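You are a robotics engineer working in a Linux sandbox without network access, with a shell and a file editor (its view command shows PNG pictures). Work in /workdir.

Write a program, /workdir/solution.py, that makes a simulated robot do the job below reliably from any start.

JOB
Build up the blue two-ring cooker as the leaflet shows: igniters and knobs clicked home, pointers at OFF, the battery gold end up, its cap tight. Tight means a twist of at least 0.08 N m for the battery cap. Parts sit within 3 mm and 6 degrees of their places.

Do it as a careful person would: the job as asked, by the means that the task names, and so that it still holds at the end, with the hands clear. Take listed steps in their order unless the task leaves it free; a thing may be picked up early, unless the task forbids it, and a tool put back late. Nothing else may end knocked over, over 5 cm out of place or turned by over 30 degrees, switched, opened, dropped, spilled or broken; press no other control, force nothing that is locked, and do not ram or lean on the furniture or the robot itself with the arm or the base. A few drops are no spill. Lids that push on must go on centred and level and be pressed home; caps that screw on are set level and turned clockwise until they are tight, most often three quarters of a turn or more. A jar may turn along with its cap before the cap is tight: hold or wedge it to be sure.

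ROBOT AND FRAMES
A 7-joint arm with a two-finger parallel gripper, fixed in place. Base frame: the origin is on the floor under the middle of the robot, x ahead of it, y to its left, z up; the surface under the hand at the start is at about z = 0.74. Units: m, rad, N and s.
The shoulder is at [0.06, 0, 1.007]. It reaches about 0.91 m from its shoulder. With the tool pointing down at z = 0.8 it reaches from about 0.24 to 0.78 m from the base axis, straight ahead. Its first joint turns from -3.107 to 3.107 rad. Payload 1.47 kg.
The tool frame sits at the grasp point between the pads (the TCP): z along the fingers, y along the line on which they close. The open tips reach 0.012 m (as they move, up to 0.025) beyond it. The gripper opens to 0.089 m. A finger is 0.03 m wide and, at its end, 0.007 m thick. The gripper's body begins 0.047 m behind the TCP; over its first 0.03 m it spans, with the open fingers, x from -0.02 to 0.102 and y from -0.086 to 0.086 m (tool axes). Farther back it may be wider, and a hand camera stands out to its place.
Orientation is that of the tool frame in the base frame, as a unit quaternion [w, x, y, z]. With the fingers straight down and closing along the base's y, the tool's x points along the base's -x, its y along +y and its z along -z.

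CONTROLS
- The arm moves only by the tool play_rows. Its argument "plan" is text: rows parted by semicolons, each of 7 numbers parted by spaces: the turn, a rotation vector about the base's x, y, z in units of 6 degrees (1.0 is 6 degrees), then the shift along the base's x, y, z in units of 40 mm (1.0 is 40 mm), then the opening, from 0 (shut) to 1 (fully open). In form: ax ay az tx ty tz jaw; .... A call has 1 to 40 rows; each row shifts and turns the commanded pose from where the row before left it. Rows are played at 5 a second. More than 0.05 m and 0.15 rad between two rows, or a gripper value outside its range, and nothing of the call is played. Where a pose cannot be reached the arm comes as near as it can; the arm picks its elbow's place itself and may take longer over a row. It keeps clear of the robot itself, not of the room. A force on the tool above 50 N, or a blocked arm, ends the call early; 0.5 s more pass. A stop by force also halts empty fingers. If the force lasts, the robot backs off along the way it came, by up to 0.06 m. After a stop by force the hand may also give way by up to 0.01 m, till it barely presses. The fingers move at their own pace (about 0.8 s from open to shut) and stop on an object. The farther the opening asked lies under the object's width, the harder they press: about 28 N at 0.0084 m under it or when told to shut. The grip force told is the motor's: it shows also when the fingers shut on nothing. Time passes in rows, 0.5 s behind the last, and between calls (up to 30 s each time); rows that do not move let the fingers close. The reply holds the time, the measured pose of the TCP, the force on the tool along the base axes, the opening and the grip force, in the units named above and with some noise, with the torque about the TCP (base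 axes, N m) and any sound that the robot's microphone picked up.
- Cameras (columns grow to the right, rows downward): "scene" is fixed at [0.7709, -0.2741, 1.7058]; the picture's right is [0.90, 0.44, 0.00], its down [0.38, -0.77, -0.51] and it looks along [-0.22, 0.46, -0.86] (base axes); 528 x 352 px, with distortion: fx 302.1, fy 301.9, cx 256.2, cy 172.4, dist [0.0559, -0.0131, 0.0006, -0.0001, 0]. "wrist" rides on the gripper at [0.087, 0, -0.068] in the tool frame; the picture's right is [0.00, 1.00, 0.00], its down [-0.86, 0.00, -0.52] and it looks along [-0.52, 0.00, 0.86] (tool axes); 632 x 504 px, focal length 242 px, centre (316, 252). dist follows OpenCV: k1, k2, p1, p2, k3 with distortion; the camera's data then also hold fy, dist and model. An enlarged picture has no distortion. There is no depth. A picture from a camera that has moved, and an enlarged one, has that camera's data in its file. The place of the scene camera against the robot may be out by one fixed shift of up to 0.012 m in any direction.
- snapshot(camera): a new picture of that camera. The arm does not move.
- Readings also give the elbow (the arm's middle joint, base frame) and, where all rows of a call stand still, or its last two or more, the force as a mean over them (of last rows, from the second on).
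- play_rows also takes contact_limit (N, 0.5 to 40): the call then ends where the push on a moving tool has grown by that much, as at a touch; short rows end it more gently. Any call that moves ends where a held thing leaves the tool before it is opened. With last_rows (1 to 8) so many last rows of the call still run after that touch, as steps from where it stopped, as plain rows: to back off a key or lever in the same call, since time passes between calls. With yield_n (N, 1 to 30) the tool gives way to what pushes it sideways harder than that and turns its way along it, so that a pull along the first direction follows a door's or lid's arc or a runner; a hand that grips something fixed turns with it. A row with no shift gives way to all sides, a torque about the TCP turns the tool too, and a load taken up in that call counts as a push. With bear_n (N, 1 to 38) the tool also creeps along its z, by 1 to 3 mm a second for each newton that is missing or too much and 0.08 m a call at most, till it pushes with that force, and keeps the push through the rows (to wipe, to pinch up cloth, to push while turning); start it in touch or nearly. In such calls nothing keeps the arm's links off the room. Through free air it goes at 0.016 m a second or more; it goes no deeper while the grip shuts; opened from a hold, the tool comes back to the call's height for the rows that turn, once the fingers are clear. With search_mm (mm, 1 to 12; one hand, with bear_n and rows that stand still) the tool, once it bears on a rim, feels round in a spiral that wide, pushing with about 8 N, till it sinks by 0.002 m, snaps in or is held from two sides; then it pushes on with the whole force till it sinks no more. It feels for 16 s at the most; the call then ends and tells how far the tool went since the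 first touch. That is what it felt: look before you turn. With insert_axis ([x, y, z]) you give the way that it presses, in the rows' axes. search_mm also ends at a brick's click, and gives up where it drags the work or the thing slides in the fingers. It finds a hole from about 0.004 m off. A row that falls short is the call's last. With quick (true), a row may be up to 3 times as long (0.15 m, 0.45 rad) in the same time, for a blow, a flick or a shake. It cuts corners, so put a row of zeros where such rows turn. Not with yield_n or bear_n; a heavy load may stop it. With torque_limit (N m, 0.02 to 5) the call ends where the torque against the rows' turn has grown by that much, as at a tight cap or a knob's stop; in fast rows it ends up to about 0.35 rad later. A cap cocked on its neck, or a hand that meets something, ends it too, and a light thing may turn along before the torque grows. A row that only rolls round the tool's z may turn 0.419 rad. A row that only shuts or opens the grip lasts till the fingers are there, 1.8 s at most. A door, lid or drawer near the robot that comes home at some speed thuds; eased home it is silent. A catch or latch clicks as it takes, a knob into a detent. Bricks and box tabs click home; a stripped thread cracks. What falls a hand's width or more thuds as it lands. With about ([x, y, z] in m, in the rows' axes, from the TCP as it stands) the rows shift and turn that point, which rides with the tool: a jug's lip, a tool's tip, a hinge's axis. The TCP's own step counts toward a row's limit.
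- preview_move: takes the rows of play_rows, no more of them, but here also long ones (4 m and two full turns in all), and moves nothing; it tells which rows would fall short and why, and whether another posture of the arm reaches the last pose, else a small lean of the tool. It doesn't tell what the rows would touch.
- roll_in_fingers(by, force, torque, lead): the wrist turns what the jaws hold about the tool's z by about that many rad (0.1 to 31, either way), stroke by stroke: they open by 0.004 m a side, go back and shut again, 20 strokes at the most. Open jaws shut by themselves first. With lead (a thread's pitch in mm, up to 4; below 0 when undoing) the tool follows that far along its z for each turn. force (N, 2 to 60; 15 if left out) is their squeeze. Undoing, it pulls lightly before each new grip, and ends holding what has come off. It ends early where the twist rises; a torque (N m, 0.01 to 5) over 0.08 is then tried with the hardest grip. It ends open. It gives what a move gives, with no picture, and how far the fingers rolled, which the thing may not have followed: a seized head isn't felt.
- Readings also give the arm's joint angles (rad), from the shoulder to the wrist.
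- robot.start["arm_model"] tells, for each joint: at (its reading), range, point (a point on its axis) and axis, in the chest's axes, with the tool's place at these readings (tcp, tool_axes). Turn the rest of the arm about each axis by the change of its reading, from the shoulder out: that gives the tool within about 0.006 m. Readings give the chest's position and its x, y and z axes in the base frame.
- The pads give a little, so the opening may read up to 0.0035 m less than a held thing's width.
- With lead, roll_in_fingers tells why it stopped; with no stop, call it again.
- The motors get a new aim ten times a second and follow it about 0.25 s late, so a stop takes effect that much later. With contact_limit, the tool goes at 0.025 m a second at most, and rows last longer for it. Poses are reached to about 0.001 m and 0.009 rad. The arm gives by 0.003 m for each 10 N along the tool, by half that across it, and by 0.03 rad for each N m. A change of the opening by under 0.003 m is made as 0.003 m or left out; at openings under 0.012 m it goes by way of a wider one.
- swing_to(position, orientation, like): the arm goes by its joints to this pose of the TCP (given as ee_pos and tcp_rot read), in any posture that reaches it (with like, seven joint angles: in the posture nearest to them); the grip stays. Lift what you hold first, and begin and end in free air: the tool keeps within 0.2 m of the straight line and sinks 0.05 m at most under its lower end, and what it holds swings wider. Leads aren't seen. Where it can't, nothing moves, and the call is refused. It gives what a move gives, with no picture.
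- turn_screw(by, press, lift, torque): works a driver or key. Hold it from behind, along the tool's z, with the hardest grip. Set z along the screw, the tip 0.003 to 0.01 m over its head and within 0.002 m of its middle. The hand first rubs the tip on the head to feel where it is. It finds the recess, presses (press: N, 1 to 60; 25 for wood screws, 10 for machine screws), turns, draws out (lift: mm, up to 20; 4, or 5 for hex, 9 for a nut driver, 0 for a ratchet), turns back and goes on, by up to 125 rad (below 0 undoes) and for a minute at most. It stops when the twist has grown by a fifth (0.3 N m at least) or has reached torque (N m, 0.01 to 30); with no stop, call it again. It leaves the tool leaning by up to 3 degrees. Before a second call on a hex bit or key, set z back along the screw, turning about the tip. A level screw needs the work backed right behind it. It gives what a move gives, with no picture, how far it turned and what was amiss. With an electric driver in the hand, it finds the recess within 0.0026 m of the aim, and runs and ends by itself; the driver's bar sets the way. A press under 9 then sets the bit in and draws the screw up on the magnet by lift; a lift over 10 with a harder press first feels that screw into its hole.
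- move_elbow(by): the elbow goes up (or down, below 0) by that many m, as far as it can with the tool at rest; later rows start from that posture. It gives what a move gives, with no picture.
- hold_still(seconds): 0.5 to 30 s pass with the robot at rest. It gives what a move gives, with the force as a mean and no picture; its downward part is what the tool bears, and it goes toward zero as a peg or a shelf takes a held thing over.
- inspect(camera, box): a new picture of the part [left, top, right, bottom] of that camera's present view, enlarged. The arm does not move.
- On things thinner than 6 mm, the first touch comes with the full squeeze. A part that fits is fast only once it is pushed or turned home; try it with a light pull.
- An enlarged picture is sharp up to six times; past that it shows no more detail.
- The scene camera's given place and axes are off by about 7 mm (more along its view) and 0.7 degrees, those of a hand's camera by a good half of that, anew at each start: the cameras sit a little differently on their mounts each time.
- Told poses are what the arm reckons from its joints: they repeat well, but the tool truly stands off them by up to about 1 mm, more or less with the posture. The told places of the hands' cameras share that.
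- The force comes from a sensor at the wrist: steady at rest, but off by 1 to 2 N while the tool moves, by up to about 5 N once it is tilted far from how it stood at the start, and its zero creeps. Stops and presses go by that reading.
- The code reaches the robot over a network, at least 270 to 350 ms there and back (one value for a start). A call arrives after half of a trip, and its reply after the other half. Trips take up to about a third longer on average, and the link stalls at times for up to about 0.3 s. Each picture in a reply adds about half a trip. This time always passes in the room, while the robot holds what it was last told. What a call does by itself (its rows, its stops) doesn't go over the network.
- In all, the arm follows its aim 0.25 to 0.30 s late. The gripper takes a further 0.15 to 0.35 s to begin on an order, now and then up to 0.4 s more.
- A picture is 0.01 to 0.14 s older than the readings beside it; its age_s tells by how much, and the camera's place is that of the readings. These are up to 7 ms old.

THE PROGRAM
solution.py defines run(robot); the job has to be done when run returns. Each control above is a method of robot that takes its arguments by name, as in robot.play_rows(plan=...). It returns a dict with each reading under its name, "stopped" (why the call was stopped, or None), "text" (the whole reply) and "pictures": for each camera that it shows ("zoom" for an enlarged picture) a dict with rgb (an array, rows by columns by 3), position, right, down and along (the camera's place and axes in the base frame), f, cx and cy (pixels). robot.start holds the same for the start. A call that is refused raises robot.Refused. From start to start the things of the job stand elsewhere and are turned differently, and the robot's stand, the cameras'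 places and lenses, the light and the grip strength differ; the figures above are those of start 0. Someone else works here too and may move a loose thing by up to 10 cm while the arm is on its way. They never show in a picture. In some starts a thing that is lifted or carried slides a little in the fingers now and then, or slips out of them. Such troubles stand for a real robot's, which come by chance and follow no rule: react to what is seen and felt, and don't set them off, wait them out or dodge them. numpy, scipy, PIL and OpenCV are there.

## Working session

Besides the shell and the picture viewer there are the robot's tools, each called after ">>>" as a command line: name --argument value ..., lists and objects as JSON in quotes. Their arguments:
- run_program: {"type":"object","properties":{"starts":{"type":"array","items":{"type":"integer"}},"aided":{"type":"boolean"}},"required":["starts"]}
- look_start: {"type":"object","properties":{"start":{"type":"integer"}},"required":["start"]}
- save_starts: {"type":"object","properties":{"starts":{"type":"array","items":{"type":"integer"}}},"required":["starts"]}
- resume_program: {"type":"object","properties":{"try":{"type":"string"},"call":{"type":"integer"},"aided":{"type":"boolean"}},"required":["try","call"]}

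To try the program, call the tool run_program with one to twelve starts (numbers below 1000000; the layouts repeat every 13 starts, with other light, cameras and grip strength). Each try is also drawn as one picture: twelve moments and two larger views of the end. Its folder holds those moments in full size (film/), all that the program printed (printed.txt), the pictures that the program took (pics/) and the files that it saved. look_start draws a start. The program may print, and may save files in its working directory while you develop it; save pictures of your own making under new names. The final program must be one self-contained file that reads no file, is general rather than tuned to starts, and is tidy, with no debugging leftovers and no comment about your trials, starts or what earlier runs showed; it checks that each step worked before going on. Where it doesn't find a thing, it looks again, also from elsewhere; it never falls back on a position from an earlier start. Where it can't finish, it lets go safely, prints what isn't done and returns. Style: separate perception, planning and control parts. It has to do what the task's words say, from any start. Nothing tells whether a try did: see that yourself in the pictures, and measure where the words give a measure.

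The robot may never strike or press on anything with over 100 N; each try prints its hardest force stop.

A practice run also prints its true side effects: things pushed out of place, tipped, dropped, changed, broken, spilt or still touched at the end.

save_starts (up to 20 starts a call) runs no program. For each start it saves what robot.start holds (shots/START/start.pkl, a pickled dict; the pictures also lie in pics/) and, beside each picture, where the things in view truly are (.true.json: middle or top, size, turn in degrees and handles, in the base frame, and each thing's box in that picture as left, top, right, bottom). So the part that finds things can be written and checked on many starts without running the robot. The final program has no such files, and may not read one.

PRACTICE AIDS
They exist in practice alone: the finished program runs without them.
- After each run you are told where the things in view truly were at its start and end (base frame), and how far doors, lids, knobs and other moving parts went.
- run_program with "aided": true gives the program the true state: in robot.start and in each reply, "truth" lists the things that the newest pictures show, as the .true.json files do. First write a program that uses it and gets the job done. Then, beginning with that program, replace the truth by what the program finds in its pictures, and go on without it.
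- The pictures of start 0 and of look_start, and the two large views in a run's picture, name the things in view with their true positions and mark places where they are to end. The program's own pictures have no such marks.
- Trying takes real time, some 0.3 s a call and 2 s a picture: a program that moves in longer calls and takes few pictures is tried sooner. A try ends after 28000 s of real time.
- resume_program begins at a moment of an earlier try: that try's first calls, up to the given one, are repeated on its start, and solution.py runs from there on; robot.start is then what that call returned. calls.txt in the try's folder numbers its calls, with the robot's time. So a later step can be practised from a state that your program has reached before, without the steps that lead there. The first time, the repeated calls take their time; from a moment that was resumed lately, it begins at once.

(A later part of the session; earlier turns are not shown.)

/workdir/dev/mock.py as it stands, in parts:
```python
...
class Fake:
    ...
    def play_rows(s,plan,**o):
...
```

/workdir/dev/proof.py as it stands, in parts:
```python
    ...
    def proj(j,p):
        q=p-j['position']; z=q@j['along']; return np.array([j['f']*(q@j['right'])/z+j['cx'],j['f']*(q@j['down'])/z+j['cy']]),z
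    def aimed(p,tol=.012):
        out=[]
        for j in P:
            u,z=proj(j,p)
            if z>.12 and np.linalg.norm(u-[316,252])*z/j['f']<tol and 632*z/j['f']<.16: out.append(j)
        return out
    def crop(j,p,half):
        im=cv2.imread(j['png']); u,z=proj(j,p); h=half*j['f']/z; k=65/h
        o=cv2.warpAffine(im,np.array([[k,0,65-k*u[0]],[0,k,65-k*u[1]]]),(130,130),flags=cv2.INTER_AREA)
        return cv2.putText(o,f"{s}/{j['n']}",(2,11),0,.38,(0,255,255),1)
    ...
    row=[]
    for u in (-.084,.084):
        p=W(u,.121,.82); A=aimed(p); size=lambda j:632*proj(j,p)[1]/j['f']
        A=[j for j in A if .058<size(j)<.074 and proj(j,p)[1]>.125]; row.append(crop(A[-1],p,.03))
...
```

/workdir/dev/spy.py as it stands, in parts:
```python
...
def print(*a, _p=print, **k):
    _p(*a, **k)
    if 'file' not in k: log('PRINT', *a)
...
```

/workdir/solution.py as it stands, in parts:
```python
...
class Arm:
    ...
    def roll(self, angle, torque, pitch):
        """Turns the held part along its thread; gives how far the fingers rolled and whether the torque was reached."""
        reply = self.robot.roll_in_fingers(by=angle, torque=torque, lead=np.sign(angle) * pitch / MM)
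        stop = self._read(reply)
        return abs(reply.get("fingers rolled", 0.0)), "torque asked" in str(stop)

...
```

View /workdir/dev/a.png

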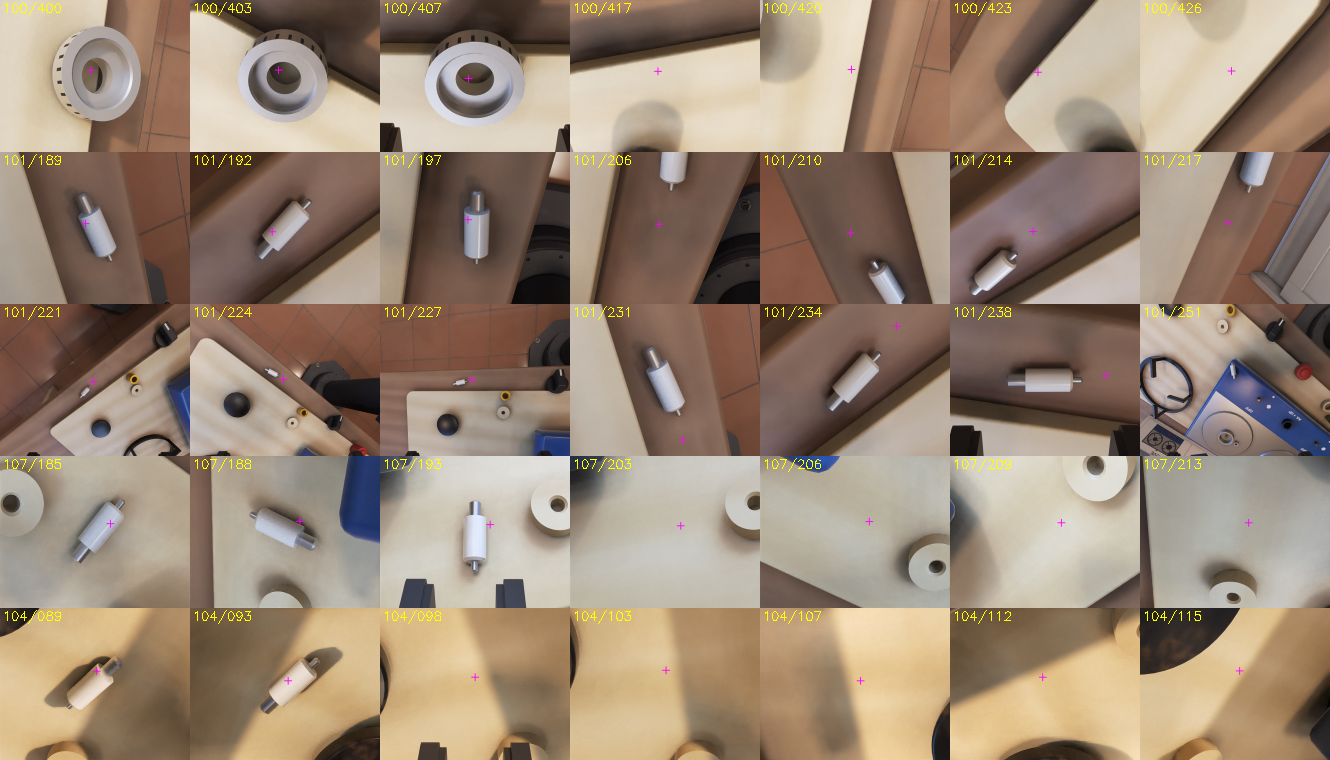

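```bash
cd /workdir && cp dev/solution_024.py solution.py && cat >> solution.py <<'E'


_job = run
def run(robot):
    if robot.start["clock"] < 100:
        return _job(robot)
    def twist(degrees, jaw=0):
        robot.play_rows(plan=f"0 0 {degrees / 6} 0 0 0 {jaw}; 0 0 0 0 0 0 {jaw}")
        replies = [robot.play_rows(plan=f"0 0 0 0 0 0 {jaw}") for _ in range(4)]
        return np.mean([r["ft_torque"][2] for r in replies]), replies[-1]
    free, _ = twist(0, 0.48)
    shut, reply = twist(0)
    print("free %.3f shut %.3f gap %.4f" % (free, shut, reply["finger_gap"]))
    print("clockwise", [round(float(twist(-1)[0] - free), 3) for _ in range(4)])
    print("back", [round(float(twist(1.5)[0] - free), 3) for _ in range(12)])
    twist(0, 0.5)
E
python3 -c "import ast;ast.parse(open('solution.py').read())"
```

```text
(no output)
```

>>> resume_program --try "024_start108" --call 547

```text
start 108: the program ran to its end; ended at 1250 s after 95 calls; force stops 0; side effects: none; picture: runs/025_start108/film.png
truly, at the start (base frame, m): mixing tube middle [0.314, 0.539, 0.763], turned 40.0 degrees; large burner crown middle [0.124, 0.484, 0.761], turned 40.0 degrees; large burner cap middle [0.281, 0.458, 0.759], turned 138.0 degrees; round pan support middle [0.197, 0.646, 0.779], turned 167.0 degrees; mixing tube middle [0.784, 0.037, 0.763], turned -34.0 degrees; small burner crown middle [0.643, -0.01, 0.761], turned 12.0 degrees; small burner cap middle [0.634, 0.098, 0.759], turned -70.0 degrees; round pan support middle [0.808, 0.188, 0.779], turned -146.0 degrees; igniter battery middle [0.361, 0.276, 0.777], turned -45.0 degrees; spark igniter middle [0.273, 0.386, 0.756], turned -8.0 degrees; control knob middle [0.301, 0.336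, 0.763], turned -70.0 degrees; spark igniter middle [0.572, 0.13, 0.756], turned 116.0 degrees; control knob middle [0.506, 0.113, 0.763], turned -150.0 degrees; battery cap middle [0.468, 0.178, 0.766], turned -64.0 degrees
truly, at the end (base frame, m): large burner crown middle [0.48, 0.43, 0.824], turned -80.0 degrees; large burner cap middle [0.48, 0.43, 0.834], turned -101.0 degrees; round pan support middle [0.48, 0.43, 0.831], turned 135.0 degrees; small burner crown middle [0.599, 0.31, 0.824], turned 102.0 degrees; small burner cap middle [0.599, 0.31, 0.834], turned 66.0 degrees; round pan support middle [0.599, 0.31, 0.831], turned 135.0 degrees; spark igniter middle [0.507, 0.403, 0.822], turned -34.0 degrees; control knob middle [0.301, 0.336, 0.763], turned -70.0 degrees; spark igniter middle [0.577, 0.332, 0.822], turned 142.0 degrees; control knob middle [0.506, 0.113, 0.763], turned -150.0 degrees; battery cap middle [0.458, 0.288, 0.824], turned -50.0 degrees; two-ring cooker body middle [0.52, 0.351, 0.786], turned -45.0 degrees; birch plywood board middle [0.499, 0.329, 0.753], turned -45.0 degrees; leaflet middle [0.713, 0.584, 0.873], turned -41.0 degrees
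free 0.007 shut 0.020 gap 0.0291
clockwise [0.142, 0.133, 0.14, 0.15]
back [-0.058, -0.045, -0.038, -0.045, -0.005, -0.02, -0.03, 0.02, 0.065, 0.087, 0.08, 0.02]
```

```bash
cd /workdir && cp dev/solution_024.py solution.py && md5sum solution.py
```

```text
83570ccef7cf0012033cd19913c40f1d  solution.py
```

```bash
cd /workdir && md5sum solution.py && grep -il "torque\|twist" runs/0[01]*/printed.txt | head; grep -h "rolled" runs/017*/log.txt runs/021*/log.txt | grep -v STOP | awk '{print $3}' | paste - - | awk '{printf "%.2f ", $1+$2}'; echo
cp dev/solution_024.py solution.py && cat >> solution.py <<'E'


_job = run
def run(robot):
    if robot.start["clock"] < 100:
        return _job(robot)
    def yaw(r):
        R = Rotation.from_quat(np.roll(r["tcp_rot"], -1)).as_matrix()
        return np.degrees(np.arctan2(R[1, 1], R[0, 1]))
    def twist(degrees, jaw=0):
        robot.play_rows(plan=f"0 0 {degrees / 6} 0 0 {degrees / 360 * 2 / 40} {jaw}; 0 0 0 0 0 0 {jaw}")
        replies = [robot.play_rows(plan=f"0 0 0 0 0 0 {jaw}") for _ in range(3)]
        T, F = (np.mean([r[k] for r in replies], axis=0) for k in ("ft_torque", "ft_force"))
        r = replies[-1]
        print("%+.0f yaw %.1f Tz %.3f Txy %.2f %.2f F %.1f %.1f %.1f %s" % (degrees, yaw(r), T[2], *T[:2], *F, r.get("heard") or ""), file=out, flush=True)
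    out = open("curve.txt", "w")
    twist(0, 0.48); twist(0, 0.48); twist(0)
    for _ in range(12): twist(6)
    twist(0, 0.48); twist(0)
    for _ in range(22): twist(-5)
    twist(0, 0.5)
E
```

```text
83570ccef7cf0012033cd19913c40f1d  solution.py
runs/003_start1/printed.txt
runs/006_start1/printed.txt
runs/013_start6/printed.txt
11.67 12.51 12.20 12.14 12.41 12.44 11.67 12.11 14.62 12.35 12.65 12.09 12.77 12.00 12.34 12.58 11.99 12.18 12.20 11.99 12.39 12.20 11.99 
```

>>> resume_program --try "024_start108" --call 547

```text
start 108: the program ran to its end; ended at 1325 s after 160 calls; force stops 0; side effects: none; picture: runs/026_start108/film.png
truly, at the start (base frame, m): mixing tube middle [0.314, 0.539, 0.763], turned 40.0 degrees; large burner crown middle [0.124, 0.484, 0.761], turned 40.0 degrees; large burner cap middle [0.281, 0.458, 0.759], turned 138.0 degrees; round pan support middle [0.197, 0.646, 0.779], turned 167.0 degrees; mixing tube middle [0.784, 0.037, 0.763], turned -34.0 degrees; small burner crown middle [0.643, -0.01, 0.761], turned 12.0 degrees; small burner cap middle [0.634, 0.098, 0.759], turned -70.0 degrees; round pan support middle [0.808, 0.188, 0.779], turned -146.0 degrees; igniter battery middle [0.361, 0.276, 0.777], turned -45.0 degrees; spark igniter middle [0.273, 0.386, 0.756], turned -8.0 degrees; control knob middle [0.301, 0.336, 0.763], turned -70.0 degrees; spark igniter middle [0.572, 0.13, 0.756], turned 116.0 degrees; control knob middle [0.506, 0.113, 0.763], turned -150.0 degrees; battery cap middle [0.468, 0.178, 0.766], turned -64.0 degrees
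truly, at the end (base frame, m): large burner crown middle [0.48, 0.43, 0.824], turned -80.0 degrees; large burner cap middle [0.48, 0.43, 0.834], turned -101.0 degrees; round pan support middle [0.48, 0.43, 0.831], turned 135.0 degrees; small burner crown middle [0.599, 0.31, 0.824], turned 102.0 degrees; small burner cap middle [0.599, 0.31, 0.834], turned 66.0 degrees; round pan support middle [0.599, 0.31, 0.831], turned 135.0 degrees; spark igniter middle [0.507, 0.403, 0.822], turned -34.0 degrees; control knob middle [0.301, 0.336, 0.763], turned -70.0 degrees; spark igniter middle [0.577, 0.332, 0.822], turned 142.0 degrees; control knob middle [0.506, 0.113, 0.763], turned -150.0 degrees; battery cap middle [0.457, 0.288, 0.824], turned -64.0 degrees; two-ring cooker body middle [0.52, 0.351, 0.786], turned -45.0 degrees; birch plywood board middle [0.499, 0.329, 0.753], turned -45.0 degrees; leaflet middle [0.713, 0.584, 0.873], turned -41.0 degrees
```

```bash
cd /workdir && cp dev/solution_024.py solution.py && cat runs/026_start108/curve.txt
```

```text
+0 yaw -52.1 Tz 0.007 Txy -0.21 -0.11 F -0.6 1.4 0.6 
+0 yaw -52.1 Tz 0.013 Txy -0.21 -0.10 F -0.6 1.4 0.5 
+0 yaw -52.1 Tz 0.023 Txy -0.20 -0.09 F -0.6 1.4 0.6 
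+6 yaw -46.3 Tz -0.017 Txy -0.19 -0.07 F -0.5 1.3 0.5 
+6 yaw -40.2 Tz -0.033 Txy -0.16 -0.08 F -0.6 1.3 0.5 
+6 yaw -34.5 Tz 0.000 Txy -0.19 -0.07 F -0.5 1.3 0.5 
+6 yaw -28.5 Tz 0.010 Txy -0.19 -0.05 F -0.4 1.3 0.5 
+6 yaw -22.2 Tz 0.003 Txy -0.12 0.18 F 0.3 0.9 0.6 
+6 yaw -16.3 Tz 0.033 Txy -0.09 0.19 F 0.2 0.8 0.9 
+6 yaw -10.3 Tz 0.030 Txy -0.20 -0.06 F -0.4 1.3 0.5 
+6 yaw -4.1 Tz 0.013 Txy -0.17 -0.08 F -0.4 1.1 0.5 
+6 yaw 1.6 Tz 0.013 Txy -0.17 -0.08 F -0.4 1.1 0.6 
+6 yaw 7.5 Tz 0.017 Txy -0.18 -0.09 F -0.4 1.2 0.4 
+6 yaw 13.7 Tz 0.023 Txy -0.16 -0.05 F -0.2 1.0 0.5 
+6 yaw 20.0 Tz 0.030 Txy -0.24 0.17 F 0.4 1.3 0.9 
+0 yaw 20.0 Tz 0.010 Txy -0.13 -0.08 F -0.5 0.9 0.3 
+0 yaw 20.0 Tz 0.027 Txy -0.17 -0.02 F -2.7 0.2 0.3 
-5 yaw 14.7 Tz 0.010 Txy -0.17 -0.07 F -0.4 1.2 0.2 
-5 yaw 9.9 Tz 0.010 Txy -0.19 -0.08 F -0.3 1.3 0.3 
-5 yaw 4.8 Tz 0.010 Txy -0.19 -0.07 F -0.3 1.3 0.3 
-5 yaw 0.0 Tz 0.030 Txy -0.18 -0.00 F 0.0 1.6 0.2 
-5 yaw -5.3 Tz 0.023 Txy -0.18 -0.05 F -0.1 1.6 0.2 
-5 yaw -10.0 Tz 0.023 Txy -0.21 -0.11 F -0.4 1.2 0.2 
-5 yaw -15.1 Tz 0.023 Txy -0.18 -0.12 F -0.3 1.3 0.1 
-5 yaw -20.4 Tz 0.027 Txy -0.12 -0.05 F -0.3 1.1 0.1 
-5 yaw -25.0 Tz 0.023 Txy -0.14 -0.05 F -0.1 1.0 0.1 
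-5 yaw -30.0 Tz 0.040 Txy -0.18 -0.07 F -0.3 1.2 0.2 
-5 yaw -35.0 Tz 0.090 Txy -0.18 -0.06 F -0.3 1.2 0.2 
-5 yaw -39.9 Tz 0.103 Txy -0.16 -0.08 F -0.3 1.0 0.2 
-5 yaw -44.8 Tz 0.103 Txy -0.17 -0.06 F -0.2 1.1 0.1 
-5 yaw -49.8 Tz 0.143 Txy -0.19 -0.04 F -0.1 1.1 0.2 
-5 yaw -54.5 Tz 0.413 Txy -0.22 -0.07 F 1.9 2.2 0.1 
-5 yaw -59.5 Tz 0.310 Txy -0.14 -0.07 F 0.4 0.4 0.3 
-5 yaw -64.7 Tz 0.237 Txy -0.10 -0.06 F -0.5 0.3 0.2 
-5 yaw -70.2 Tz 0.107 Txy -0.00 -0.01 F 0.6 0.6 0.4 
-5 yaw -75.2 Tz 0.023 Txy -0.06 -0.07 F -1.3 0.7 0.6 
-5 yaw -79.7 Tz 0.250 Txy -0.07 -0.03 F -0.1 0.8 0.2 
-5 yaw -84.5 Tz 0.387 Txy -0.22 -0.07 F 1.2 1.2 0.3 
-5 yaw -89.7 Tz 0.310 Txy -0.11 -0.09 F -1.0 0.5 0.5 
+0 yaw -90.1 Tz 0.010 Txy -0.14 -0.08 F -0.5 1.0 0.6 
```

```bash
cd /workdir && md5sum solution.py dev/solution_024.py
```

```text
83570ccef7cf0012033cd19913c40f1d  solution.py
83570ccef7cf0012033cd19913c40f1d  dev/solution_024.py
```

>>> run_program --starts '[112,113,114,115,116,117,118,119,120,121,122,123]'

```text
start 112: the program ran to its end; ended at 1741 s after 834 calls; force stops 0; side effects: none; picture: runs/027_start112/film.png
truly, at the start (base frame, m): mixing tube middle [0.258, 0.17, 0.748], turned -45.0 degrees; large burner crown middle [0.088, 0.445, 0.761], turned -79.0 degrees; large burner cap middle [0.221, 0.391, 0.759], turned -45.0 degrees; round pan support middle [0.264, 0.548, 0.779], turned 137.0 degrees; mixing tube middle [0.62, 0.098, 0.763], turned 155.0 degrees; small burner crown middle [0.615, -0.134, 0.761], turned -29.0 degrees; small burner cap middle [0.617, 0.011, 0.759], turned 58.0 degrees; round pan support middle [0.804, -0.016, 0.779], turned -58.0 degrees; igniter battery middle [0.343, 0.146, 0.777], turned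 -49.0 degrees; spark igniter middle [0.168, 0.242, 0.745], turned -121.0 degrees; control knob middle [0.244, 0.235, 0.763], turned -27.0 degrees; spark igniter middle [0.556, -0.007, 0.756], turned 84.0 degrees; control knob middle [0.474, -0.029, 0.758], turned 68.0 degrees; battery cap middle [0.445, 0.031, 0.766], turned 131.0 degrees; two-ring cooker body middle [0.485, 0.245, 0.786], turned -45.0 degrees; birch plywood board middle [0.463, 0.223, 0.753], turned -45.0 degrees
truly, at the end (base frame, m): large burner crown middle [0.446, 0.324, 0.824], turned -79.0 degrees; large burner cap middle [0.446, 0.324, 0.834], turned 90.0 degrees; round pan support middle [0.446, 0.324, 0.831], turned 135.0 degrees; small burner crown middle [0.564, 0.204, 0.824], turned 61.0 degrees; small burner cap middle [0.564, 0.205, 0.834], turned 132.0 degrees; round pan support middle [0.564, 0.205, 0.831], turned -135.0 degrees; spark igniter middle [0.472, 0.297, 0.822], turned 10.0 degrees; control knob middle [0.359, 0.238, 0.816], turned -45.0 degrees; spark igniter middle [0.542, 0.226, 0.822], turned -57.0 degrees; control knob middle [0.478, 0.119, 0.816], turned -42.0 degrees; battery cap middle [0.422, 0.182, 0.824], turned 119.0 degrees; two-ring cooker body middle [0.485, 0.245, 0.786], turned -45.0 degrees; birch plywood board middle [0.463, 0.223, 0.753], turned -45.0 degrees; leaflet middle [0.655, 0.48, 0.873], turned -55.0 degrees
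right igniter: the fingers did not close on it as they should
The cooker is built up.

start 113: the program ran to its end; ended at 1607 s after 773 calls; force stops 0; side effects: none; picture: runs/027_start113/film.png
truly, at the start (base frame, m): mixing tube middle [0.168, 0.404, 0.763], turned -126.0 degrees; large burner crown middle [0.238, 0.489, 0.761], turned 47.0 degrees; large burner cap middle [0.288, 0.398, 0.759], turned 21.0 degrees; round pan support middle [0.34, 0.629, 0.777], turned -9.0 degrees; mixing tube middle [0.578, -0.074, 0.748], turned 132.0 degrees; small burner crown middle [0.652, -0.112, 0.761], turned -72.0 degrees; small burner cap middle [0.617, 0.024, 0.759], turned -63.0 degrees; round pan support middle [0.723, 0.109, 0.779], turned 44.0 degrees; igniter battery middle [0.361, 0.205, 0.777], turned -45.0 degrees; spark igniter middle [0.242, 0.268, 0.744], turned -139.0 degrees; control knob middle [0.333, 0.24, 0.763], turned 114.0 degrees; spark igniter middle [0.552, 0.017, 0.756], turned 139.0 degrees; control knob middle [0.518, 0.056, 0.763], turned -57.0 degrees; battery cap middle [0.445, 0.12, 0.766], turned -45.0 degrees; two-ring cooker body middle [0.52, 0.28, 0.786], turned -45.0 degrees; birch plywood board middle [0.499, 0.258, 0.753], turned -45.0 degrees
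truly, at the end (base frame, m): large burner crown middle [0.481, 0.358, 0.824], turned 53.0 degrees; large burner cap middle [0.482, 0.358, 0.834], turned 112.0 degrees; round pan support middle [0.481, 0.359, 0.831], turned -45.0 degrees; small burner crown middle [0.599, 0.24, 0.824], turned -74.0 degrees; small burner cap middle [0.598, 0.24, 0.834], turned -108.0 degrees; round pan support middle [0.599, 0.241, 0.831], turned -45.0 degrees; spark igniter middle [0.507, 0.332, 0.822], turned 111.0 degrees; control knob middle [0.395, 0.273, 0.816], turned -44.0 degrees; spark igniter middle [0.578, 0.262, 0.822], turned 74.0 degrees; control knob middle [0.514, 0.154, 0.816], turned -45.0 degrees; battery cap middle [0.458, 0.217, 0.824], turned -27.0 degrees; two-ring cooker body middle [0.521, 0.28, 0.786], turned -45.0 degrees; birch plywood board middle [0.499, 0.258, 0.753], turned -45.0 degrees; leaflet middle [0.765, 0.447, 0.873], turned -47.0 degrees
The cooker is built up.

start 114: the program ran to its end; ended at 1507 s after 725 calls; force stops 0; side effects: none; picture: runs/027_start114/film.png
truly, at the start (base frame, m): mixing tube middle [0.263, 0.205, 0.751], turned -129.0 degrees; large burner crown middle [0.334, 0.215, 0.761], turned 111.0 degrees; large burner cap middle [0.383, 0.083, 0.759], turned 102.0 degrees; round pan support middle [0.521, 0.138, 0.779], turned 86.0 degrees; mixing tube middle [0.286, -0.393, 0.763], turned 139.0 degrees; small burner crown middle [0.488, -0.611, 0.755], turned -74.0 degrees; small burner cap middle [0.342, -0.502, 0.759], turned -91.0 degrees; round pan support middle [0.51, -0.451, 0.779], turned 65.0 degrees; igniter battery middle [0.318, -0.081, 0.777], turned -81.0 degrees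; spark igniter middle [0.28, 0.022, 0.756], turned 78.0 degrees; control knob middle [0.3, -0.025, 0.763], turned -115.0 degrees; spark igniter middle [0.253, -0.454, 0.745], turned 11.0 degrees; control knob middle [0.261, -0.307, 0.757], turned 91.0 degrees; battery cap middle [0.283, -0.211, 0.766], turned 103.0 degrees; two-ring cooker body middle [0.466, -0.17, 0.786], turned -90.0 degrees; birch plywood board middle [0.435, -0.17, 0.753], turned -90.0 degrees
truly, at the end (base frame, m): large burner crown middle [0.493, -0.085, 0.824], turned -9.0 degrees; large burner cap middle [0.493, -0.086, 0.834], turned 146.0 degrees; round pan support middle [0.494, -0.085, 0.831], turned 0.0 degrees; small burner crown middle [0.494, -0.253, 0.824], turned 72.0 degrees; small burner cap middle [0.493, -0.253, 0.834], turned 177.0 degrees; round pan support middle [0.493, -0.253, 0.831], turned 0.0 degrees; spark igniter middle [0.493, -0.123, 0.822], turned -131.0 degrees; control knob middle [0.372, -0.086, 0.816], turned -89.0 degrees; spark igniter middle [0.493, -0.223, 0.822], turned -145.0 degrees; control knob middle [0.372, -0.254, 0.816], turned -90.0 degrees; battery cap middle [0.377, -0.17, 0.824], turned -149.0 degrees; two-ring cooker body middle [0.466, -0.17, 0.786], turned -90.0 degrees; birch plywood board middle [0.435, -0.17, 0.753], turned -90.0 degrees; leaflet middle [0.73, -0.257, 0.873], turned -89.0 degrees
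The cooker is built up.

start 115: the program ran to its end; ended at 1403 s after 663 calls; force stops 0; side effects: none; picture: runs/027_start115/film.png
truly, at the start (base frame, m): mixing tube middle [0.552, 0.065, 0.763], turned -61.0 degrees; large burner crown middle [0.312, 0.222, 0.756], turned 84.0 degrees; large burner cap middle [0.433, 0.12, 0.759], turned -90.0 degrees; round pan support middle [0.6, 0.198, 0.779], turned 146.0 degrees; mixing tube middle [0.491, -0.508, 0.763], turned -35.0 degrees; small burner crown middle [0.492, -0.611, 0.755], turned 141.0 degrees; small burner cap middle [0.429, -0.505, 0.759], turned 40.0 degrees; round pan support middle [0.637, -0.544, 0.777], turned 24.0 degrees; igniter battery middle [0.333, -0.152, 0.777], turned -144.0 degrees; spark igniter middle [0.376, 0.032, 0.756], turned 37.0 degrees; control knob middle [0.334, -0.001, 0.763], turned 109.0 degrees; spark igniter middle [0.397, -0.417, 0.756], turned -83.0 degrees; control knob middle [0.339, -0.363, 0.763], turned -93.0 degrees; battery cap middle [0.35, -0.23, 0.766], turned -90.0 degrees; two-ring cooker body middle [0.516, -0.17, 0.786], turned -90.0 degrees
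truly, at the end (base frame, m): large burner crown middle [0.544, -0.086, 0.824], turned 173.0 degrees; large burner cap middle [0.544, -0.085, 0.834], turned -75.0 degrees; round pan support middle [0.544, -0.085, 0.831], turned 90.0 degrees; small burner crown middle [0.543, -0.253, 0.824], turned -45.0 degrees; small burner cap middle [0.544, -0.253, 0.834], turned -170.0 degrees; round pan support middle [0.544, -0.253, 0.831], turned -90.0 degrees; spark igniter middle [0.543, -0.123, 0.822], turned -76.0 degrees; control knob middle [0.422, -0.086, 0.816], turned -89.0 degrees; spark igniter middle [0.543, -0.223, 0.822], turned 71.0 degrees; control knob middle [0.422, -0.254, 0.816], turned -90.0 degrees; battery cap middle [0.427, -0.17, 0.824], turned -89.0 degrees; two-ring cooker body middle [0.516, -0.17, 0.786], turned -90.0 degrees; birch plywood board middle [0.485, -0.17, 0.753], turned -90.0 degrees; leaflet middle [0.796, -0.18, 0.873], turned -98.0 degrees
The cooker is built up.

start 116: the program ran to its end; ended at 1438 s after 704 calls; force stops 0; side effects: none; picture: runs/027_start116/film.png
truly, at the start (base frame, m): mixing tube middle [0.387, 0.362, 0.763], turned 24.0 degrees; large burner crown middle [0.246, 0.383, 0.761], turned -71.0 degrees; large burner cap middle [0.327, 0.426, 0.759], turned -45.0 degrees; round pan support middle [0.4, 0.585, 0.779], turned 62.0 degrees; mixing tube middle [0.598, 0.056, 0.763], turned 142.0 degrees; small burner crown middle [0.81, -0.076, 0.761], turned 45.0 degrees; small burner cap middle [0.736, -0.033, 0.759], turned -33.0 degrees; round pan support middle [0.899, 0.1, 0.779], turned -95.0 degrees; igniter battery middle [0.395, 0.218, 0.777], turned 179.0 degrees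; spark igniter middle [0.307, 0.342, 0.756], turned -21.0 degrees; control knob middle [0.338, 0.284, 0.763], turned 30.0 degrees; spark igniter middle [0.632, -0.06, 0.744], turned -56.0 degrees; control knob middle [0.585, 0.002, 0.758], turned 70.0 degrees; battery cap middle [0.537, 0.099, 0.766], turned 12.0 degrees
truly, at the end (base frame, m): large burner crown middle [0.55, 0.359, 0.824], turned 169.0 degrees; large burner cap middle [0.55, 0.359, 0.834], turned 165.0 degrees; round pan support middle [0.55, 0.359, 0.831], turned 45.0 degrees; small burner crown middle [0.669, 0.24, 0.824], turned 149.0 degrees; small burner cap middle [0.669, 0.241, 0.834], turned 162.0 degrees; round pan support middle [0.669, 0.24, 0.831], turned -45.0 degrees; spark igniter middle [0.577, 0.332, 0.822], turned -51.0 degrees; control knob middle [0.465, 0.273, 0.816], turned -44.0 degrees; spark igniter middle [0.648, 0.261, 0.822], turned 174.0 degrees; control knob middle [0.584, 0.154, 0.816], turned -46.0 degrees; battery cap middle [0.528, 0.217, 0.824], turned 34.0 degrees; two-ring cooker body middle [0.591, 0.28, 0.786], turned -45.0 degrees; birch plywood board middle [0.569, 0.258, 0.753], turned -45.0 degrees; leaflet middle [0.774, 0.508, 0.873], turned -45.0 degrees
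The cooker is built up.

start 117: the program ran to its end; ended at 1604 s after 748 calls; force stops 0; side effects: none; picture: runs/027_start117/film.png
truly, at the start (base frame, m): mixing tube middle [0.127, 0.44, 0.751], turned 173.0 degrees; large burner crown middle [0.201, 0.455, 0.761], turned 47.0 degrees; large burner cap middle [0.292, 0.391, 0.759], turned -45.0 degrees; round pan support middle [0.386, 0.598, 0.777], turned -90.0 degrees; mixing tube middle [0.841, -0.112, 0.748], turned -134.0 degrees; small burner crown middle [0.707, -0.126, 0.761], turned 22.0 degrees; small burner cap middle [0.702, -0.019, 0.759], turned -45.0 degrees; round pan support middle [0.808, 0.059, 0.779], turned -45.0 degrees; igniter battery middle [0.378, 0.206, 0.777], turned -119.0 degrees; spark igniter middle [0.315, 0.333, 0.756], turned 117.0 degrees; control knob middle [0.271, 0.247, 0.759], turned 100.0 degrees; spark igniter middle [0.609, -0.073, 0.756], turned 20.0 degrees; control knob middle [0.516, 0.002, 0.759], turned -151.0 degrees; battery cap middle [0.474, 0.069, 0.766], turned -90.0 degrees; two-ring cooker body middle [0.556, 0.245, 0.786], turned -45.0 degrees; birch plywood board middle [0.534, 0.223, 0.753], turned -45.0 degrees
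truly, at the end (base frame, m): large burner crown middle [0.515, 0.322, 0.824], turned 48.0 degrees; large burner cap middle [0.515, 0.322, 0.834], turned -30.0 degrees; round pan support middle [0.515, 0.322, 0.831], turned -134.0 degrees; small burner crown middle [0.635, 0.204, 0.824], turned -98.0 degrees; small burner cap middle [0.635, 0.204, 0.834], turned 15.0 degrees; round pan support middle [0.635, 0.204, 0.831], turned -45.0 degrees; spark igniter middle [0.542, 0.296, 0.822], turned -33.0 degrees; control knob middle [0.43, 0.237, 0.816], turned -44.0 degrees; spark igniter middle [0.613, 0.226, 0.822], turned 153.0 degrees; control knob middle [0.549, 0.119, 0.816], turned -45.0 degrees; battery cap middle [0.493, 0.181, 0.824], turned -89.0 degrees; two-ring cooker body middle [0.556, 0.244, 0.786], turned -45.0 degrees; birch plywood board middle [0.534, 0.223, 0.753], turned -45.0 degrees; leaflet middle [0.81, 0.414, 0.873], turned -33.0 degrees
The cooker is built up.

start 118: the program ran to its end; ended at 1549 s after 775 calls; force stops 0; side effects: none; picture: runs/027_start118/film.png
truly, at the start (base frame, m): mixing tube middle [0.419, 0.469, 0.763], turned 104.0 degrees; large burner crown middle [0.146, 0.447, 0.761], turned -64.0 degrees; large burner cap middle [0.257, 0.426, 0.759], turned -45.0 degrees; round pan support middle [0.273, 0.625, 0.778], turned -108.0 degrees; mixing tube middle [0.701, -0.105, 0.763], turned 59.0 degrees; small burner crown middle [0.663, -0.149, 0.755], turned 36.0 degrees; small burner cap middle [0.61, 0.031, 0.759], turned -9.0 degrees; round pan support middle [0.837, 0.132, 0.779], turned -96.0 degrees; igniter battery middle [0.342, 0.24, 0.777], turned -2.0 degrees; spark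 igniter middle [0.233, 0.362, 0.756], turned 2.0 degrees; control knob middle [0.256, 0.281, 0.763], turned -3.0 degrees; spark igniter middle [0.518, 0.001, 0.744], turned -35.0 degrees; control knob middle [0.47, 0.047, 0.759], turned 147.0 degrees; battery cap middle [0.41, 0.069, 0.754], turned 145.0 degrees
truly, at the end (base frame, m): large burner crown middle [0.48, 0.36, 0.824], turned 176.0 degrees; large burner cap middle [0.48, 0.36, 0.834], turned -164.0 degrees; round pan support middle [0.481, 0.359, 0.831], turned -135.0 degrees; small burner crown middle [0.599, 0.24, 0.824], turned 128.0 degrees; small burner cap middle [0.599, 0.241, 0.834], turned 156.0 degrees; round pan support middle [0.599, 0.241, 0.831], turned -135.0 degrees; spark igniter middle [0.507, 0.332, 0.822], turned -81.0 degrees; control knob middle [0.395, 0.273, 0.816], turned -45.0 degrees; spark igniter middle [0.578, 0.261, 0.822], turned 150.0 degrees; control knob middle [0.514, 0.154, 0.816], turned -45.0 degrees; battery cap middle [0.458, 0.217, 0.824], turned -177.0 degrees; two-ring cooker body middle [0.521, 0.28, 0.786], turned -45.0 degrees; birch plywood board middle [0.499, 0.258, 0.753], turned -45.0 degrees; leaflet middle [0.705, 0.502, 0.873], turned -45.0 degrees
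left mixing tube: it is no longer where it was
The cooker is built up.

start 119: the program ran to its end; ended at 1670 s after 861 calls; force stops 0; side effects: none; picture: runs/027_start119/film.png
truly, at the start (base frame, m): mixing tube middle [0.211, 0.443, 0.763], turned -145.0 degrees; large burner crown middle [0.15, 0.534, 0.757], turned 10.0 degrees; large burner cap middle [0.292, 0.462, 0.759], turned -45.0 degrees; round pan support middle [0.387, 0.63, 0.779], turned -90.0 degrees; mixing tube middle [0.725, -0.081, 0.763], turned 124.0 degrees; small burner crown middle [0.744, 0.055, 0.761], turned -18.0 degrees; small burner cap middle [0.679, 0.013, 0.759], turned 78.0 degrees; round pan support middle [0.844, 0.124, 0.779], turned -137.0 degrees; igniter battery middle [0.429, 0.231, 0.777], turned 47.0 degrees; spark igniter middle [0.267, 0.318, 0.744], turned -102.0 degrees; control knob middle [0.33, 0.286, 0.763], turned -153.0 degrees; spark igniter middle [0.571, 0.013, 0.744], turned -78.0 degrees; control knob middle [0.513, 0.074, 0.758], turned -30.0 degrees; battery cap middle [0.462, 0.189, 0.766], turned 56.0 degrees; two-ring cooker body middle [0.556, 0.315, 0.786], turned -45.0 degrees; birch plywood board middle [0.534, 0.293, 0.753], turned -45.0 degrees
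truly, at the end (base frame, m): large burner crown middle [0.516, 0.393, 0.824], turned -173.0 degrees; large burner cap middle [0.516, 0.393, 0.834], turned -12.0 degrees; round pan support middle [0.516, 0.393, 0.831], turned -135.0 degrees; small burner crown middle [0.634, 0.275, 0.824], turned -17.0 degrees; small burner cap middle [0.634, 0.274, 0.834], turned 8.0 degrees; round pan support middle [0.635, 0.274, 0.831], turned 135.0 degrees; spark igniter middle [0.542, 0.367, 0.822], turned 11.0 degrees; control knob middle [0.43, 0.308, 0.816], turned -45.0 degrees; spark igniter middle [0.613, 0.297, 0.822], turned 106.0 degrees; control knob middle [0.549, 0.189, 0.816], turned -43.0 degrees; battery cap middle [0.493, 0.252, 0.824], turned 90.0 degrees; two-ring cooker body middle [0.556, 0.315, 0.786], turned -45.0 degrees; birch plywood board middle [0.534, 0.293, 0.753], turned -45.0 degrees; leaflet middle [0.784, 0.502, 0.873], turned -48.0 degrees
right igniter: it slipped out of the fingers
small burner cap: it slipped out of the fingers
right pan support: it slipped out of the fingers
right pan support: it slipped out of the fingers
The cooker is built up.

start 120: the program ran to its end; ended at 1662 s after 777 calls; force stops 0; side effects: none; picture: runs/027_start120/film.png
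truly, at the start (base frame, m): mixing tube middle [0.095, 0.421, 0.748], turned -133.0 degrees; large burner crown middle [0.369, 0.399, 0.761], turned -28.0 degrees; large burner cap middle [0.272, 0.343, 0.759], turned -45.0 degrees; round pan support middle [0.289, 0.553, 0.778], turned 1.0 degrees; mixing tube middle [0.772, -0.182, 0.748], turned -135.0 degrees; small burner crown middle [0.595, -0.134, 0.761], turned -109.0 degrees; small burner cap middle [0.629, -0.023, 0.759], turned -24.0 degrees; round pan support middle [0.813, 0.007, 0.779], turned 120.0 degrees; igniter battery middle [0.392, 0.121, 0.777], turned 76.0 degrees; spark igniter middle [0.217, 0.224, 0.744], turned 149.0 degrees; control knob middle [0.306, 0.14, 0.759], turned -117.0 degrees; spark igniter middle [0.546, -0.034, 0.756], turned 122.0 degrees; control knob middle [0.465, -0.004, 0.763], turned -130.0 degrees; battery cap middle [0.419, 0.082, 0.766], turned 112.0 degrees; two-ring cooker body middle [0.52, 0.209, 0.786], turned -45.0 degrees
truly, at the end (base frame, m): large burner crown middle [0.48, 0.288, 0.824], turned -28.0 degrees; large burner cap middle [0.48, 0.289, 0.834], turned 45.0 degrees; round pan support middle [0.48, 0.289, 0.831], turned -45.0 degrees; small burner crown middle [0.599, 0.17, 0.824], turned -110.0 degrees; small burner cap middle [0.599, 0.17, 0.834], turned -24.0 degrees; round pan support middle [0.598, 0.17, 0.831], turned 45.0 degrees; spark igniter middle [0.507, 0.261, 0.822], turned -83.0 degrees; control knob middle [0.395, 0.202, 0.816], turned -45.0 degrees; spark igniter middle [0.578, 0.191, 0.822], turned 120.0 degrees; control knob middle [0.514, 0.084, 0.816], turned -45.0 degrees; battery cap middle [0.458, 0.147, 0.824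], turned 147.0 degrees; two-ring cooker body middle [0.521, 0.209, 0.786], turned -45.0 degrees; birch plywood board middle [0.499, 0.187, 0.753], turned -45.0 degrees; leaflet middle [0.68, 0.464, 0.873], turned -47.0 degrees
The cooker is built up.

start 121: the program ran to its end; ended at 1539 s after 798 calls; force stops 0; side effects: none; picture: runs/027_start121/film.png
truly, at the start (base frame, m): mixing tube middle [0.314, 0.539, 0.763], turned 40.0 degrees; large burner crown middle [0.124, 0.484, 0.761], turned 40.0 degrees; large burner cap middle [0.281, 0.458, 0.759], turned 138.0 degrees; round pan support middle [0.197, 0.646, 0.779], turned 167.0 degrees; mixing tube middle [0.784, 0.037, 0.763], turned -34.0 degrees; small burner crown middle [0.643, -0.01, 0.761], turned 12.0 degrees; small burner cap middle [0.634, 0.098, 0.759], turned -70.0 degrees; round pan support middle [0.808, 0.188, 0.779], turned -146.0 degrees; igniter battery middle [0.361, 0.276, 0.777], turned -45.0 degrees; spark igniter middle [0.273, 0.386, 0.756], turned -8.0 degrees; control knob middle [0.301, 0.336, 0.763], turned -70.0 degrees; spark igniter middle [0.572, 0.13, 0.756], turned 116.0 degrees; control knob middle [0.506, 0.113, 0.763], turned -150.0 degrees; battery cap middle [0.468, 0.178, 0.766], turned -64.0 degrees
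truly, at the end (base frame, m): large burner crown middle [0.481, 0.43, 0.824], turned 41.0 degrees; large burner cap middle [0.481, 0.43, 0.834], turned -72.0 degrees; round pan support middle [0.481, 0.429, 0.831], turned 135.0 degrees; small burner crown middle [0.599, 0.311, 0.824], turned 11.0 degrees; small burner cap middle [0.599, 0.311, 0.834], turned 155.0 degrees; round pan support middle [0.599, 0.31, 0.831], turned 135.0 degrees; spark igniter middle [0.507, 0.403, 0.822], turned 0.0 degrees; control knob middle [0.395, 0.343, 0.816], turned -45.0 degrees; spark igniter middle [0.578, 0.332, 0.822], turned 145.0 degrees; control knob middle [0.514, 0.225, 0.816], turned -44.0 degrees; battery cap middle [0.458, 0.288, 0.824], turned -61.0 degrees; two-ring cooker body middle [0.521, 0.351, 0.786], turned -45.0 degrees; birch plywood board middle [0.499, 0.329, 0.753], turned -45.0 degrees; leaflet middle [0.713, 0.584, 0.873], turned -41.0 degrees
right pan support: it does not go in
The cooker is built up.

start 122: the program ran to its end; ended at 1462 s after 724 calls; force stops 0; side effects: none; picture: runs/027_start122/film.png
truly, at the start (base frame, m): mixing tube middle [0.178, 0.578, 0.763], turned 25.0 degrees; large burner crown middle [0.115, 0.523, 0.761], turned 17.0 degrees; large burner cap middle [0.274, 0.485, 0.759], turned -57.0 degrees; round pan support middle [0.328, 0.677, 0.779], turned -104.0 degrees; mixing tube middle [0.419, 0.246, 0.763], turned -139.0 degrees; small burner crown middle [0.751, -0.018, 0.761], turned 138.0 degrees; small burner cap middle [0.7, 0.075, 0.759], turned 12.0 degrees; round pan support middle [0.849, 0.159, 0.779], turned -3.0 degrees; igniter battery middle [0.321, 0.237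, 0.747], turned 137.0 degrees; spark igniter middle [0.294, 0.419, 0.756], turned 15.0 degrees; control knob middle [0.271, 0.357, 0.763], turned 101.0 degrees; spark igniter middle [0.55, 0.032, 0.744], turned 152.0 degrees; control knob middle [0.452, 0.132, 0.758], turned -119.0 degrees; battery cap middle [0.371, 0.183, 0.754], turned 123.0 degrees; two-ring cooker body middle [0.52, 0.351, 0.786], turned -45.0 degrees
truly, at the end (base frame, m): large burner crown middle [0.481, 0.429, 0.824], turned 123.0 degrees; large burner cap middle [0.481, 0.429, 0.834], turned 63.0 degrees; round pan support middle [0.481, 0.429, 0.831], turned -135.0 degrees; small burner crown middle [0.599, 0.31, 0.824], turned 142.0 degrees; small burner cap middle [0.599, 0.309, 0.834], turned 117.0 degrees; round pan support middle [0.599, 0.31, 0.831], turned -45.0 degrees; spark igniter middle [0.507, 0.403, 0.822], turned -80.0 degrees; control knob middle [0.395, 0.344, 0.816], turned -44.0 degrees; spark igniter middle [0.577, 0.332, 0.822], turned 158.0 degrees; control knob middle [0.513, 0.225, 0.816], turned -43.0 degrees; battery cap middle [0.457, 0.288, 0.824], turned -100.0 degrees; two-ring cooker body middle [0.52, 0.351, 0.786], turned -45.0 degrees; birch plywood board middle [0.499, 0.329, 0.753], turned -45.0 degrees; leaflet middle [0.718, 0.568, 0.873], turned -31.0 degrees
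The cooker is built up.

start 123: the program ran to its end; ended at 1667 s after 800 calls; force stops 0; side effects: none; picture: runs/027_start123/film.png
truly, at the start (base frame, m): mixing tube middle [0.266, 0.126, 0.751], turned -92.0 degrees; large burner crown middle [0.343, 0.332, 0.761], turned 6.0 degrees; large burner cap middle [0.383, 0.22, 0.759], turned -90.0 degrees; round pan support middle [0.517, 0.262, 0.779], turned 77.0 degrees; mixing tube middle [0.309, -0.432, 0.763], turned -113.0 degrees; small burner crown middle [0.304, -0.511, 0.755], turned -72.0 degrees; small burner cap middle [0.417, -0.349, 0.759], turned -94.0 degrees; round pan support middle [0.548, -0.43, 0.779], turned 72.0 degrees; igniter battery middle [0.244, -0.011, 0.747], turned -89.0 degrees; spark igniter middle [0.319, 0.202, 0.756], turned 77.0 degrees; control knob middle [0.304, 0.048, 0.763], turned 31.0 degrees; spark igniter middle [0.351, -0.334, 0.756], turned -28.0 degrees; control knob middle [0.3, -0.215, 0.763], turned -65.0 degrees; battery cap middle [0.3, -0.13, 0.766], turned -90.0 degrees; two-ring cooker body middle [0.466, -0.07, 0.786], turned -90.0 degrees; birch plywood board middle [0.435, -0.07, 0.753], turned -90.0 degrees
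truly, at the end (base frame, m): large burner crown middle [0.493, 0.014, 0.824], turned 54.0 degrees; large burner cap middle [0.493, 0.013, 0.834], turned 89.0 degrees; round pan support middle [0.493, 0.013, 0.831], turned 0.0 degrees; small burner crown middle [0.492, -0.154, 0.824], turned -74.0 degrees; small burner cap middle [0.492, -0.154, 0.834], turned 176.0 degrees; round pan support middle [0.492, -0.154, 0.831], turned 0.0 degrees; spark igniter middle [0.493, -0.024, 0.822], turned -68.0 degrees; control knob middle [0.372, 0.014, 0.816], turned -88.0 degrees; spark igniter middle [0.493, -0.124, 0.822], turned 100.0 degrees; control knob middle [0.372, -0.154, 0.816], turned -89.0 degrees; battery cap middle [0.377, -0.07, 0.824], turned -103.0 degrees; two-ring cooker body middle [0.466, -0.07, 0.786], turned -90.0 degrees; birch plywood board middle [0.435, -0.07, 0.753], turned -90.0 degrees; leaflet middle [0.726, -0.066, 0.873], turned -95.0 degrees
large burner cap: it slipped out of the fingers
right pan support: it slipped out of the fingers
The cooker is built up.
```

```bash
cd /workdir && python3 dev/proof.py 027 112:.485,.245,-45 113:.521,.28,-45 114:.466,-.17,-90 115:.516,-.17,-90 116:.591,.28,-45 117:.556,.244,-45 118:.521,.28,-45 119:.556,.315,-45 120:.521,.209,-45 121:.521,.351,-45 122:.52,.351,-45 123:.466,-.07,-90 | tr '\n' ';' && python3 - <<'E'
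import glob,cv2,numpy as np
rows=[]
for s in (119,121,123):
    F=sorted(glob.glob(f'/workdir/runs/027_start{s}/film/*.png'))[-4:]
    rows.append(np.hstack([cv2.putText(cv2.resize(cv2.imread(f),(330,220),interpolation=cv2.INTER_AREA),f"{s} {f.split('_')[-1][:-4]}",(3,14),0,.5,(0,255,255),1) for f in F]))
cv2.imwrite('/workdir/dev/c.png',np.vstack(rows))
E
cat runs/024_*/printed.txt runs/027_*/printed.txt | sed 's/^[^:]*: //' | sort | uniq -c
```

```text
112 rolls [655, 656];     24 The cooker is built up.
      1 it does not go in
      2 it is no longer where it was
      9 it slipped out of the fingers
      1 the arm does not get there
      4 the fingers did not close on it as they shouldTraceback (most recent call last):
  File "/workdir/dev/proof.py", line 28, in <module>
    p=W(0,.005,.81); row.append(crop([j for j in aimed(p,.016) if .090<632*proj(j,p)[1]/j['f']<.104 and proj(j,p)[1]>.145 and not red(crop(j,p,.03))][-1],p,.03))
                                     ~~~~~~~~~~~~~~~~~~~~~~~~~~~~~~~~~~~~~~~~~~~~~~~~~~~~~~~~~~~~~~~~~~~~~~~~~~~~~~~~~~~~~~~~~~~~~~~~~~~~~~~~~~~~~~~~^^^^
IndexError: list index out of range
```

View /workdir/dev/a.png

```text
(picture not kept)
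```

View /workdir/dev/c.png

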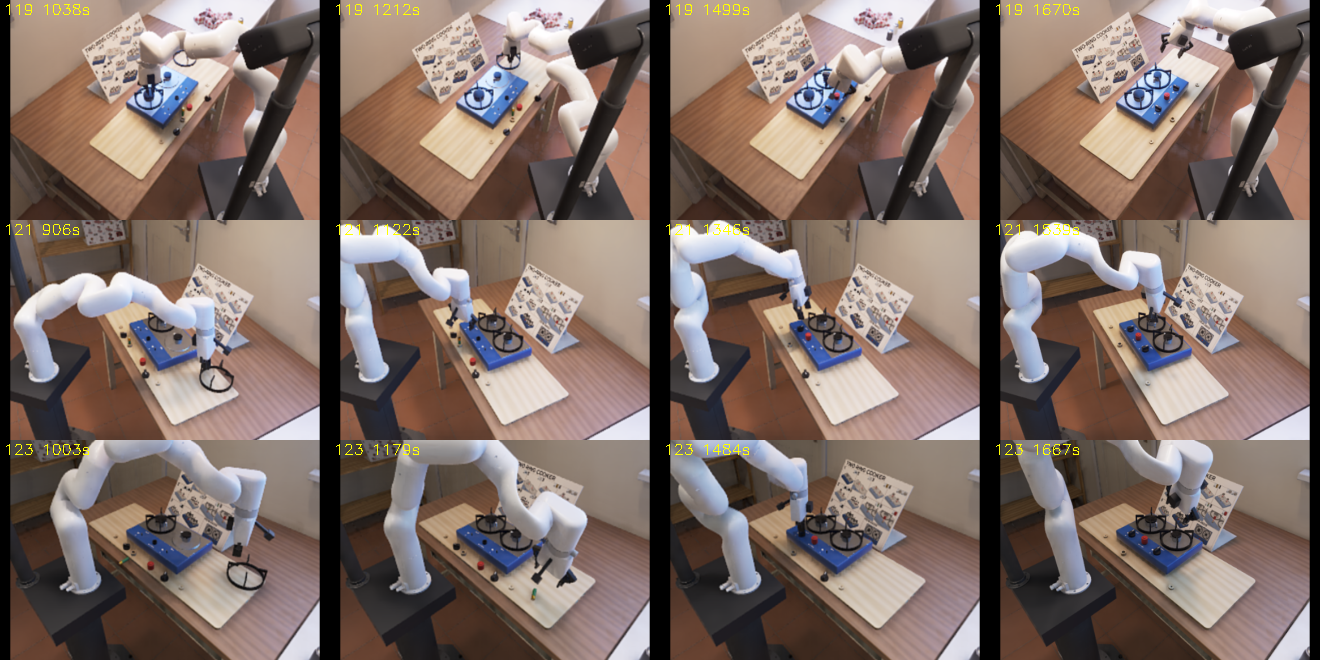

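```bash
cd /workdir && python3 - <<'E'
s=open('dev/proof.py').read()
old=s[s.index("    p=W(0,.005,.81)"):s.index("    for u in (-.084,.084):\n        p=W(u,0,.816)")]
new='''    p=W(0,.005,.806); wide=lambda j:632*proj(j,p)[1]/j['f']; A=[j for j in aimed(p,.02) if proj(j,p)[1]>.15 and not red(crop(j,p,.03))]
    print([(j['n'],round(float(wide(j)),3)) for j in A]); row.append(crop(A[-1],p,.035))
'''
open('dev/proof.py','w').write(s.replace(old,new))
E
rm dev/a.png; python3 dev/proof.py 027 112:.485,.245,-45 113:.521,.28,-45 114:.466,-.17,-90 115:.516,-.17,-90 116:.591,.28,-45 117:.556,.244,-45 118:.521,.28,-45 119:.556,.315,-45 120:.521,.209,-45 121:.521,.351,-45 122:.52,.351,-45 123:.466,-.07,-90 | paste - -
```

```text
[(679, 0.103), (682, 0.102)]	112 rolls [655, 656]
[(642, 0.106), (646, 0.106)]	113 rolls [619, 620]
[(589, 0.104), (592, 0.103)]	114 rolls [567, 568]
[(556, 0.101), (559, 0.101)]	115 rolls [532, 533]
[(578, 0.099), (582, 0.1)]	116 rolls [554, 555]
[(625, 0.103), (628, 0.103)]	117 rolls [599, 600]
[(620, 0.099), (623, 0.099)]	118 rolls [623, 624]
[(746, 0.102), (749, 0.101)]	119 rolls [720, 721]
[(645, 0.098), (648, 0.098)]	120 rolls [621, 622]
[(666, 0.144), (677, 0.1), (680, 0.1)]	121 rolls [650, 651]
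[(558, 0.101), (561, 0.102)]	122 rolls [586, 587]
[(673, 0.104), (677, 0.104)]	123 rolls [652, 653]
```

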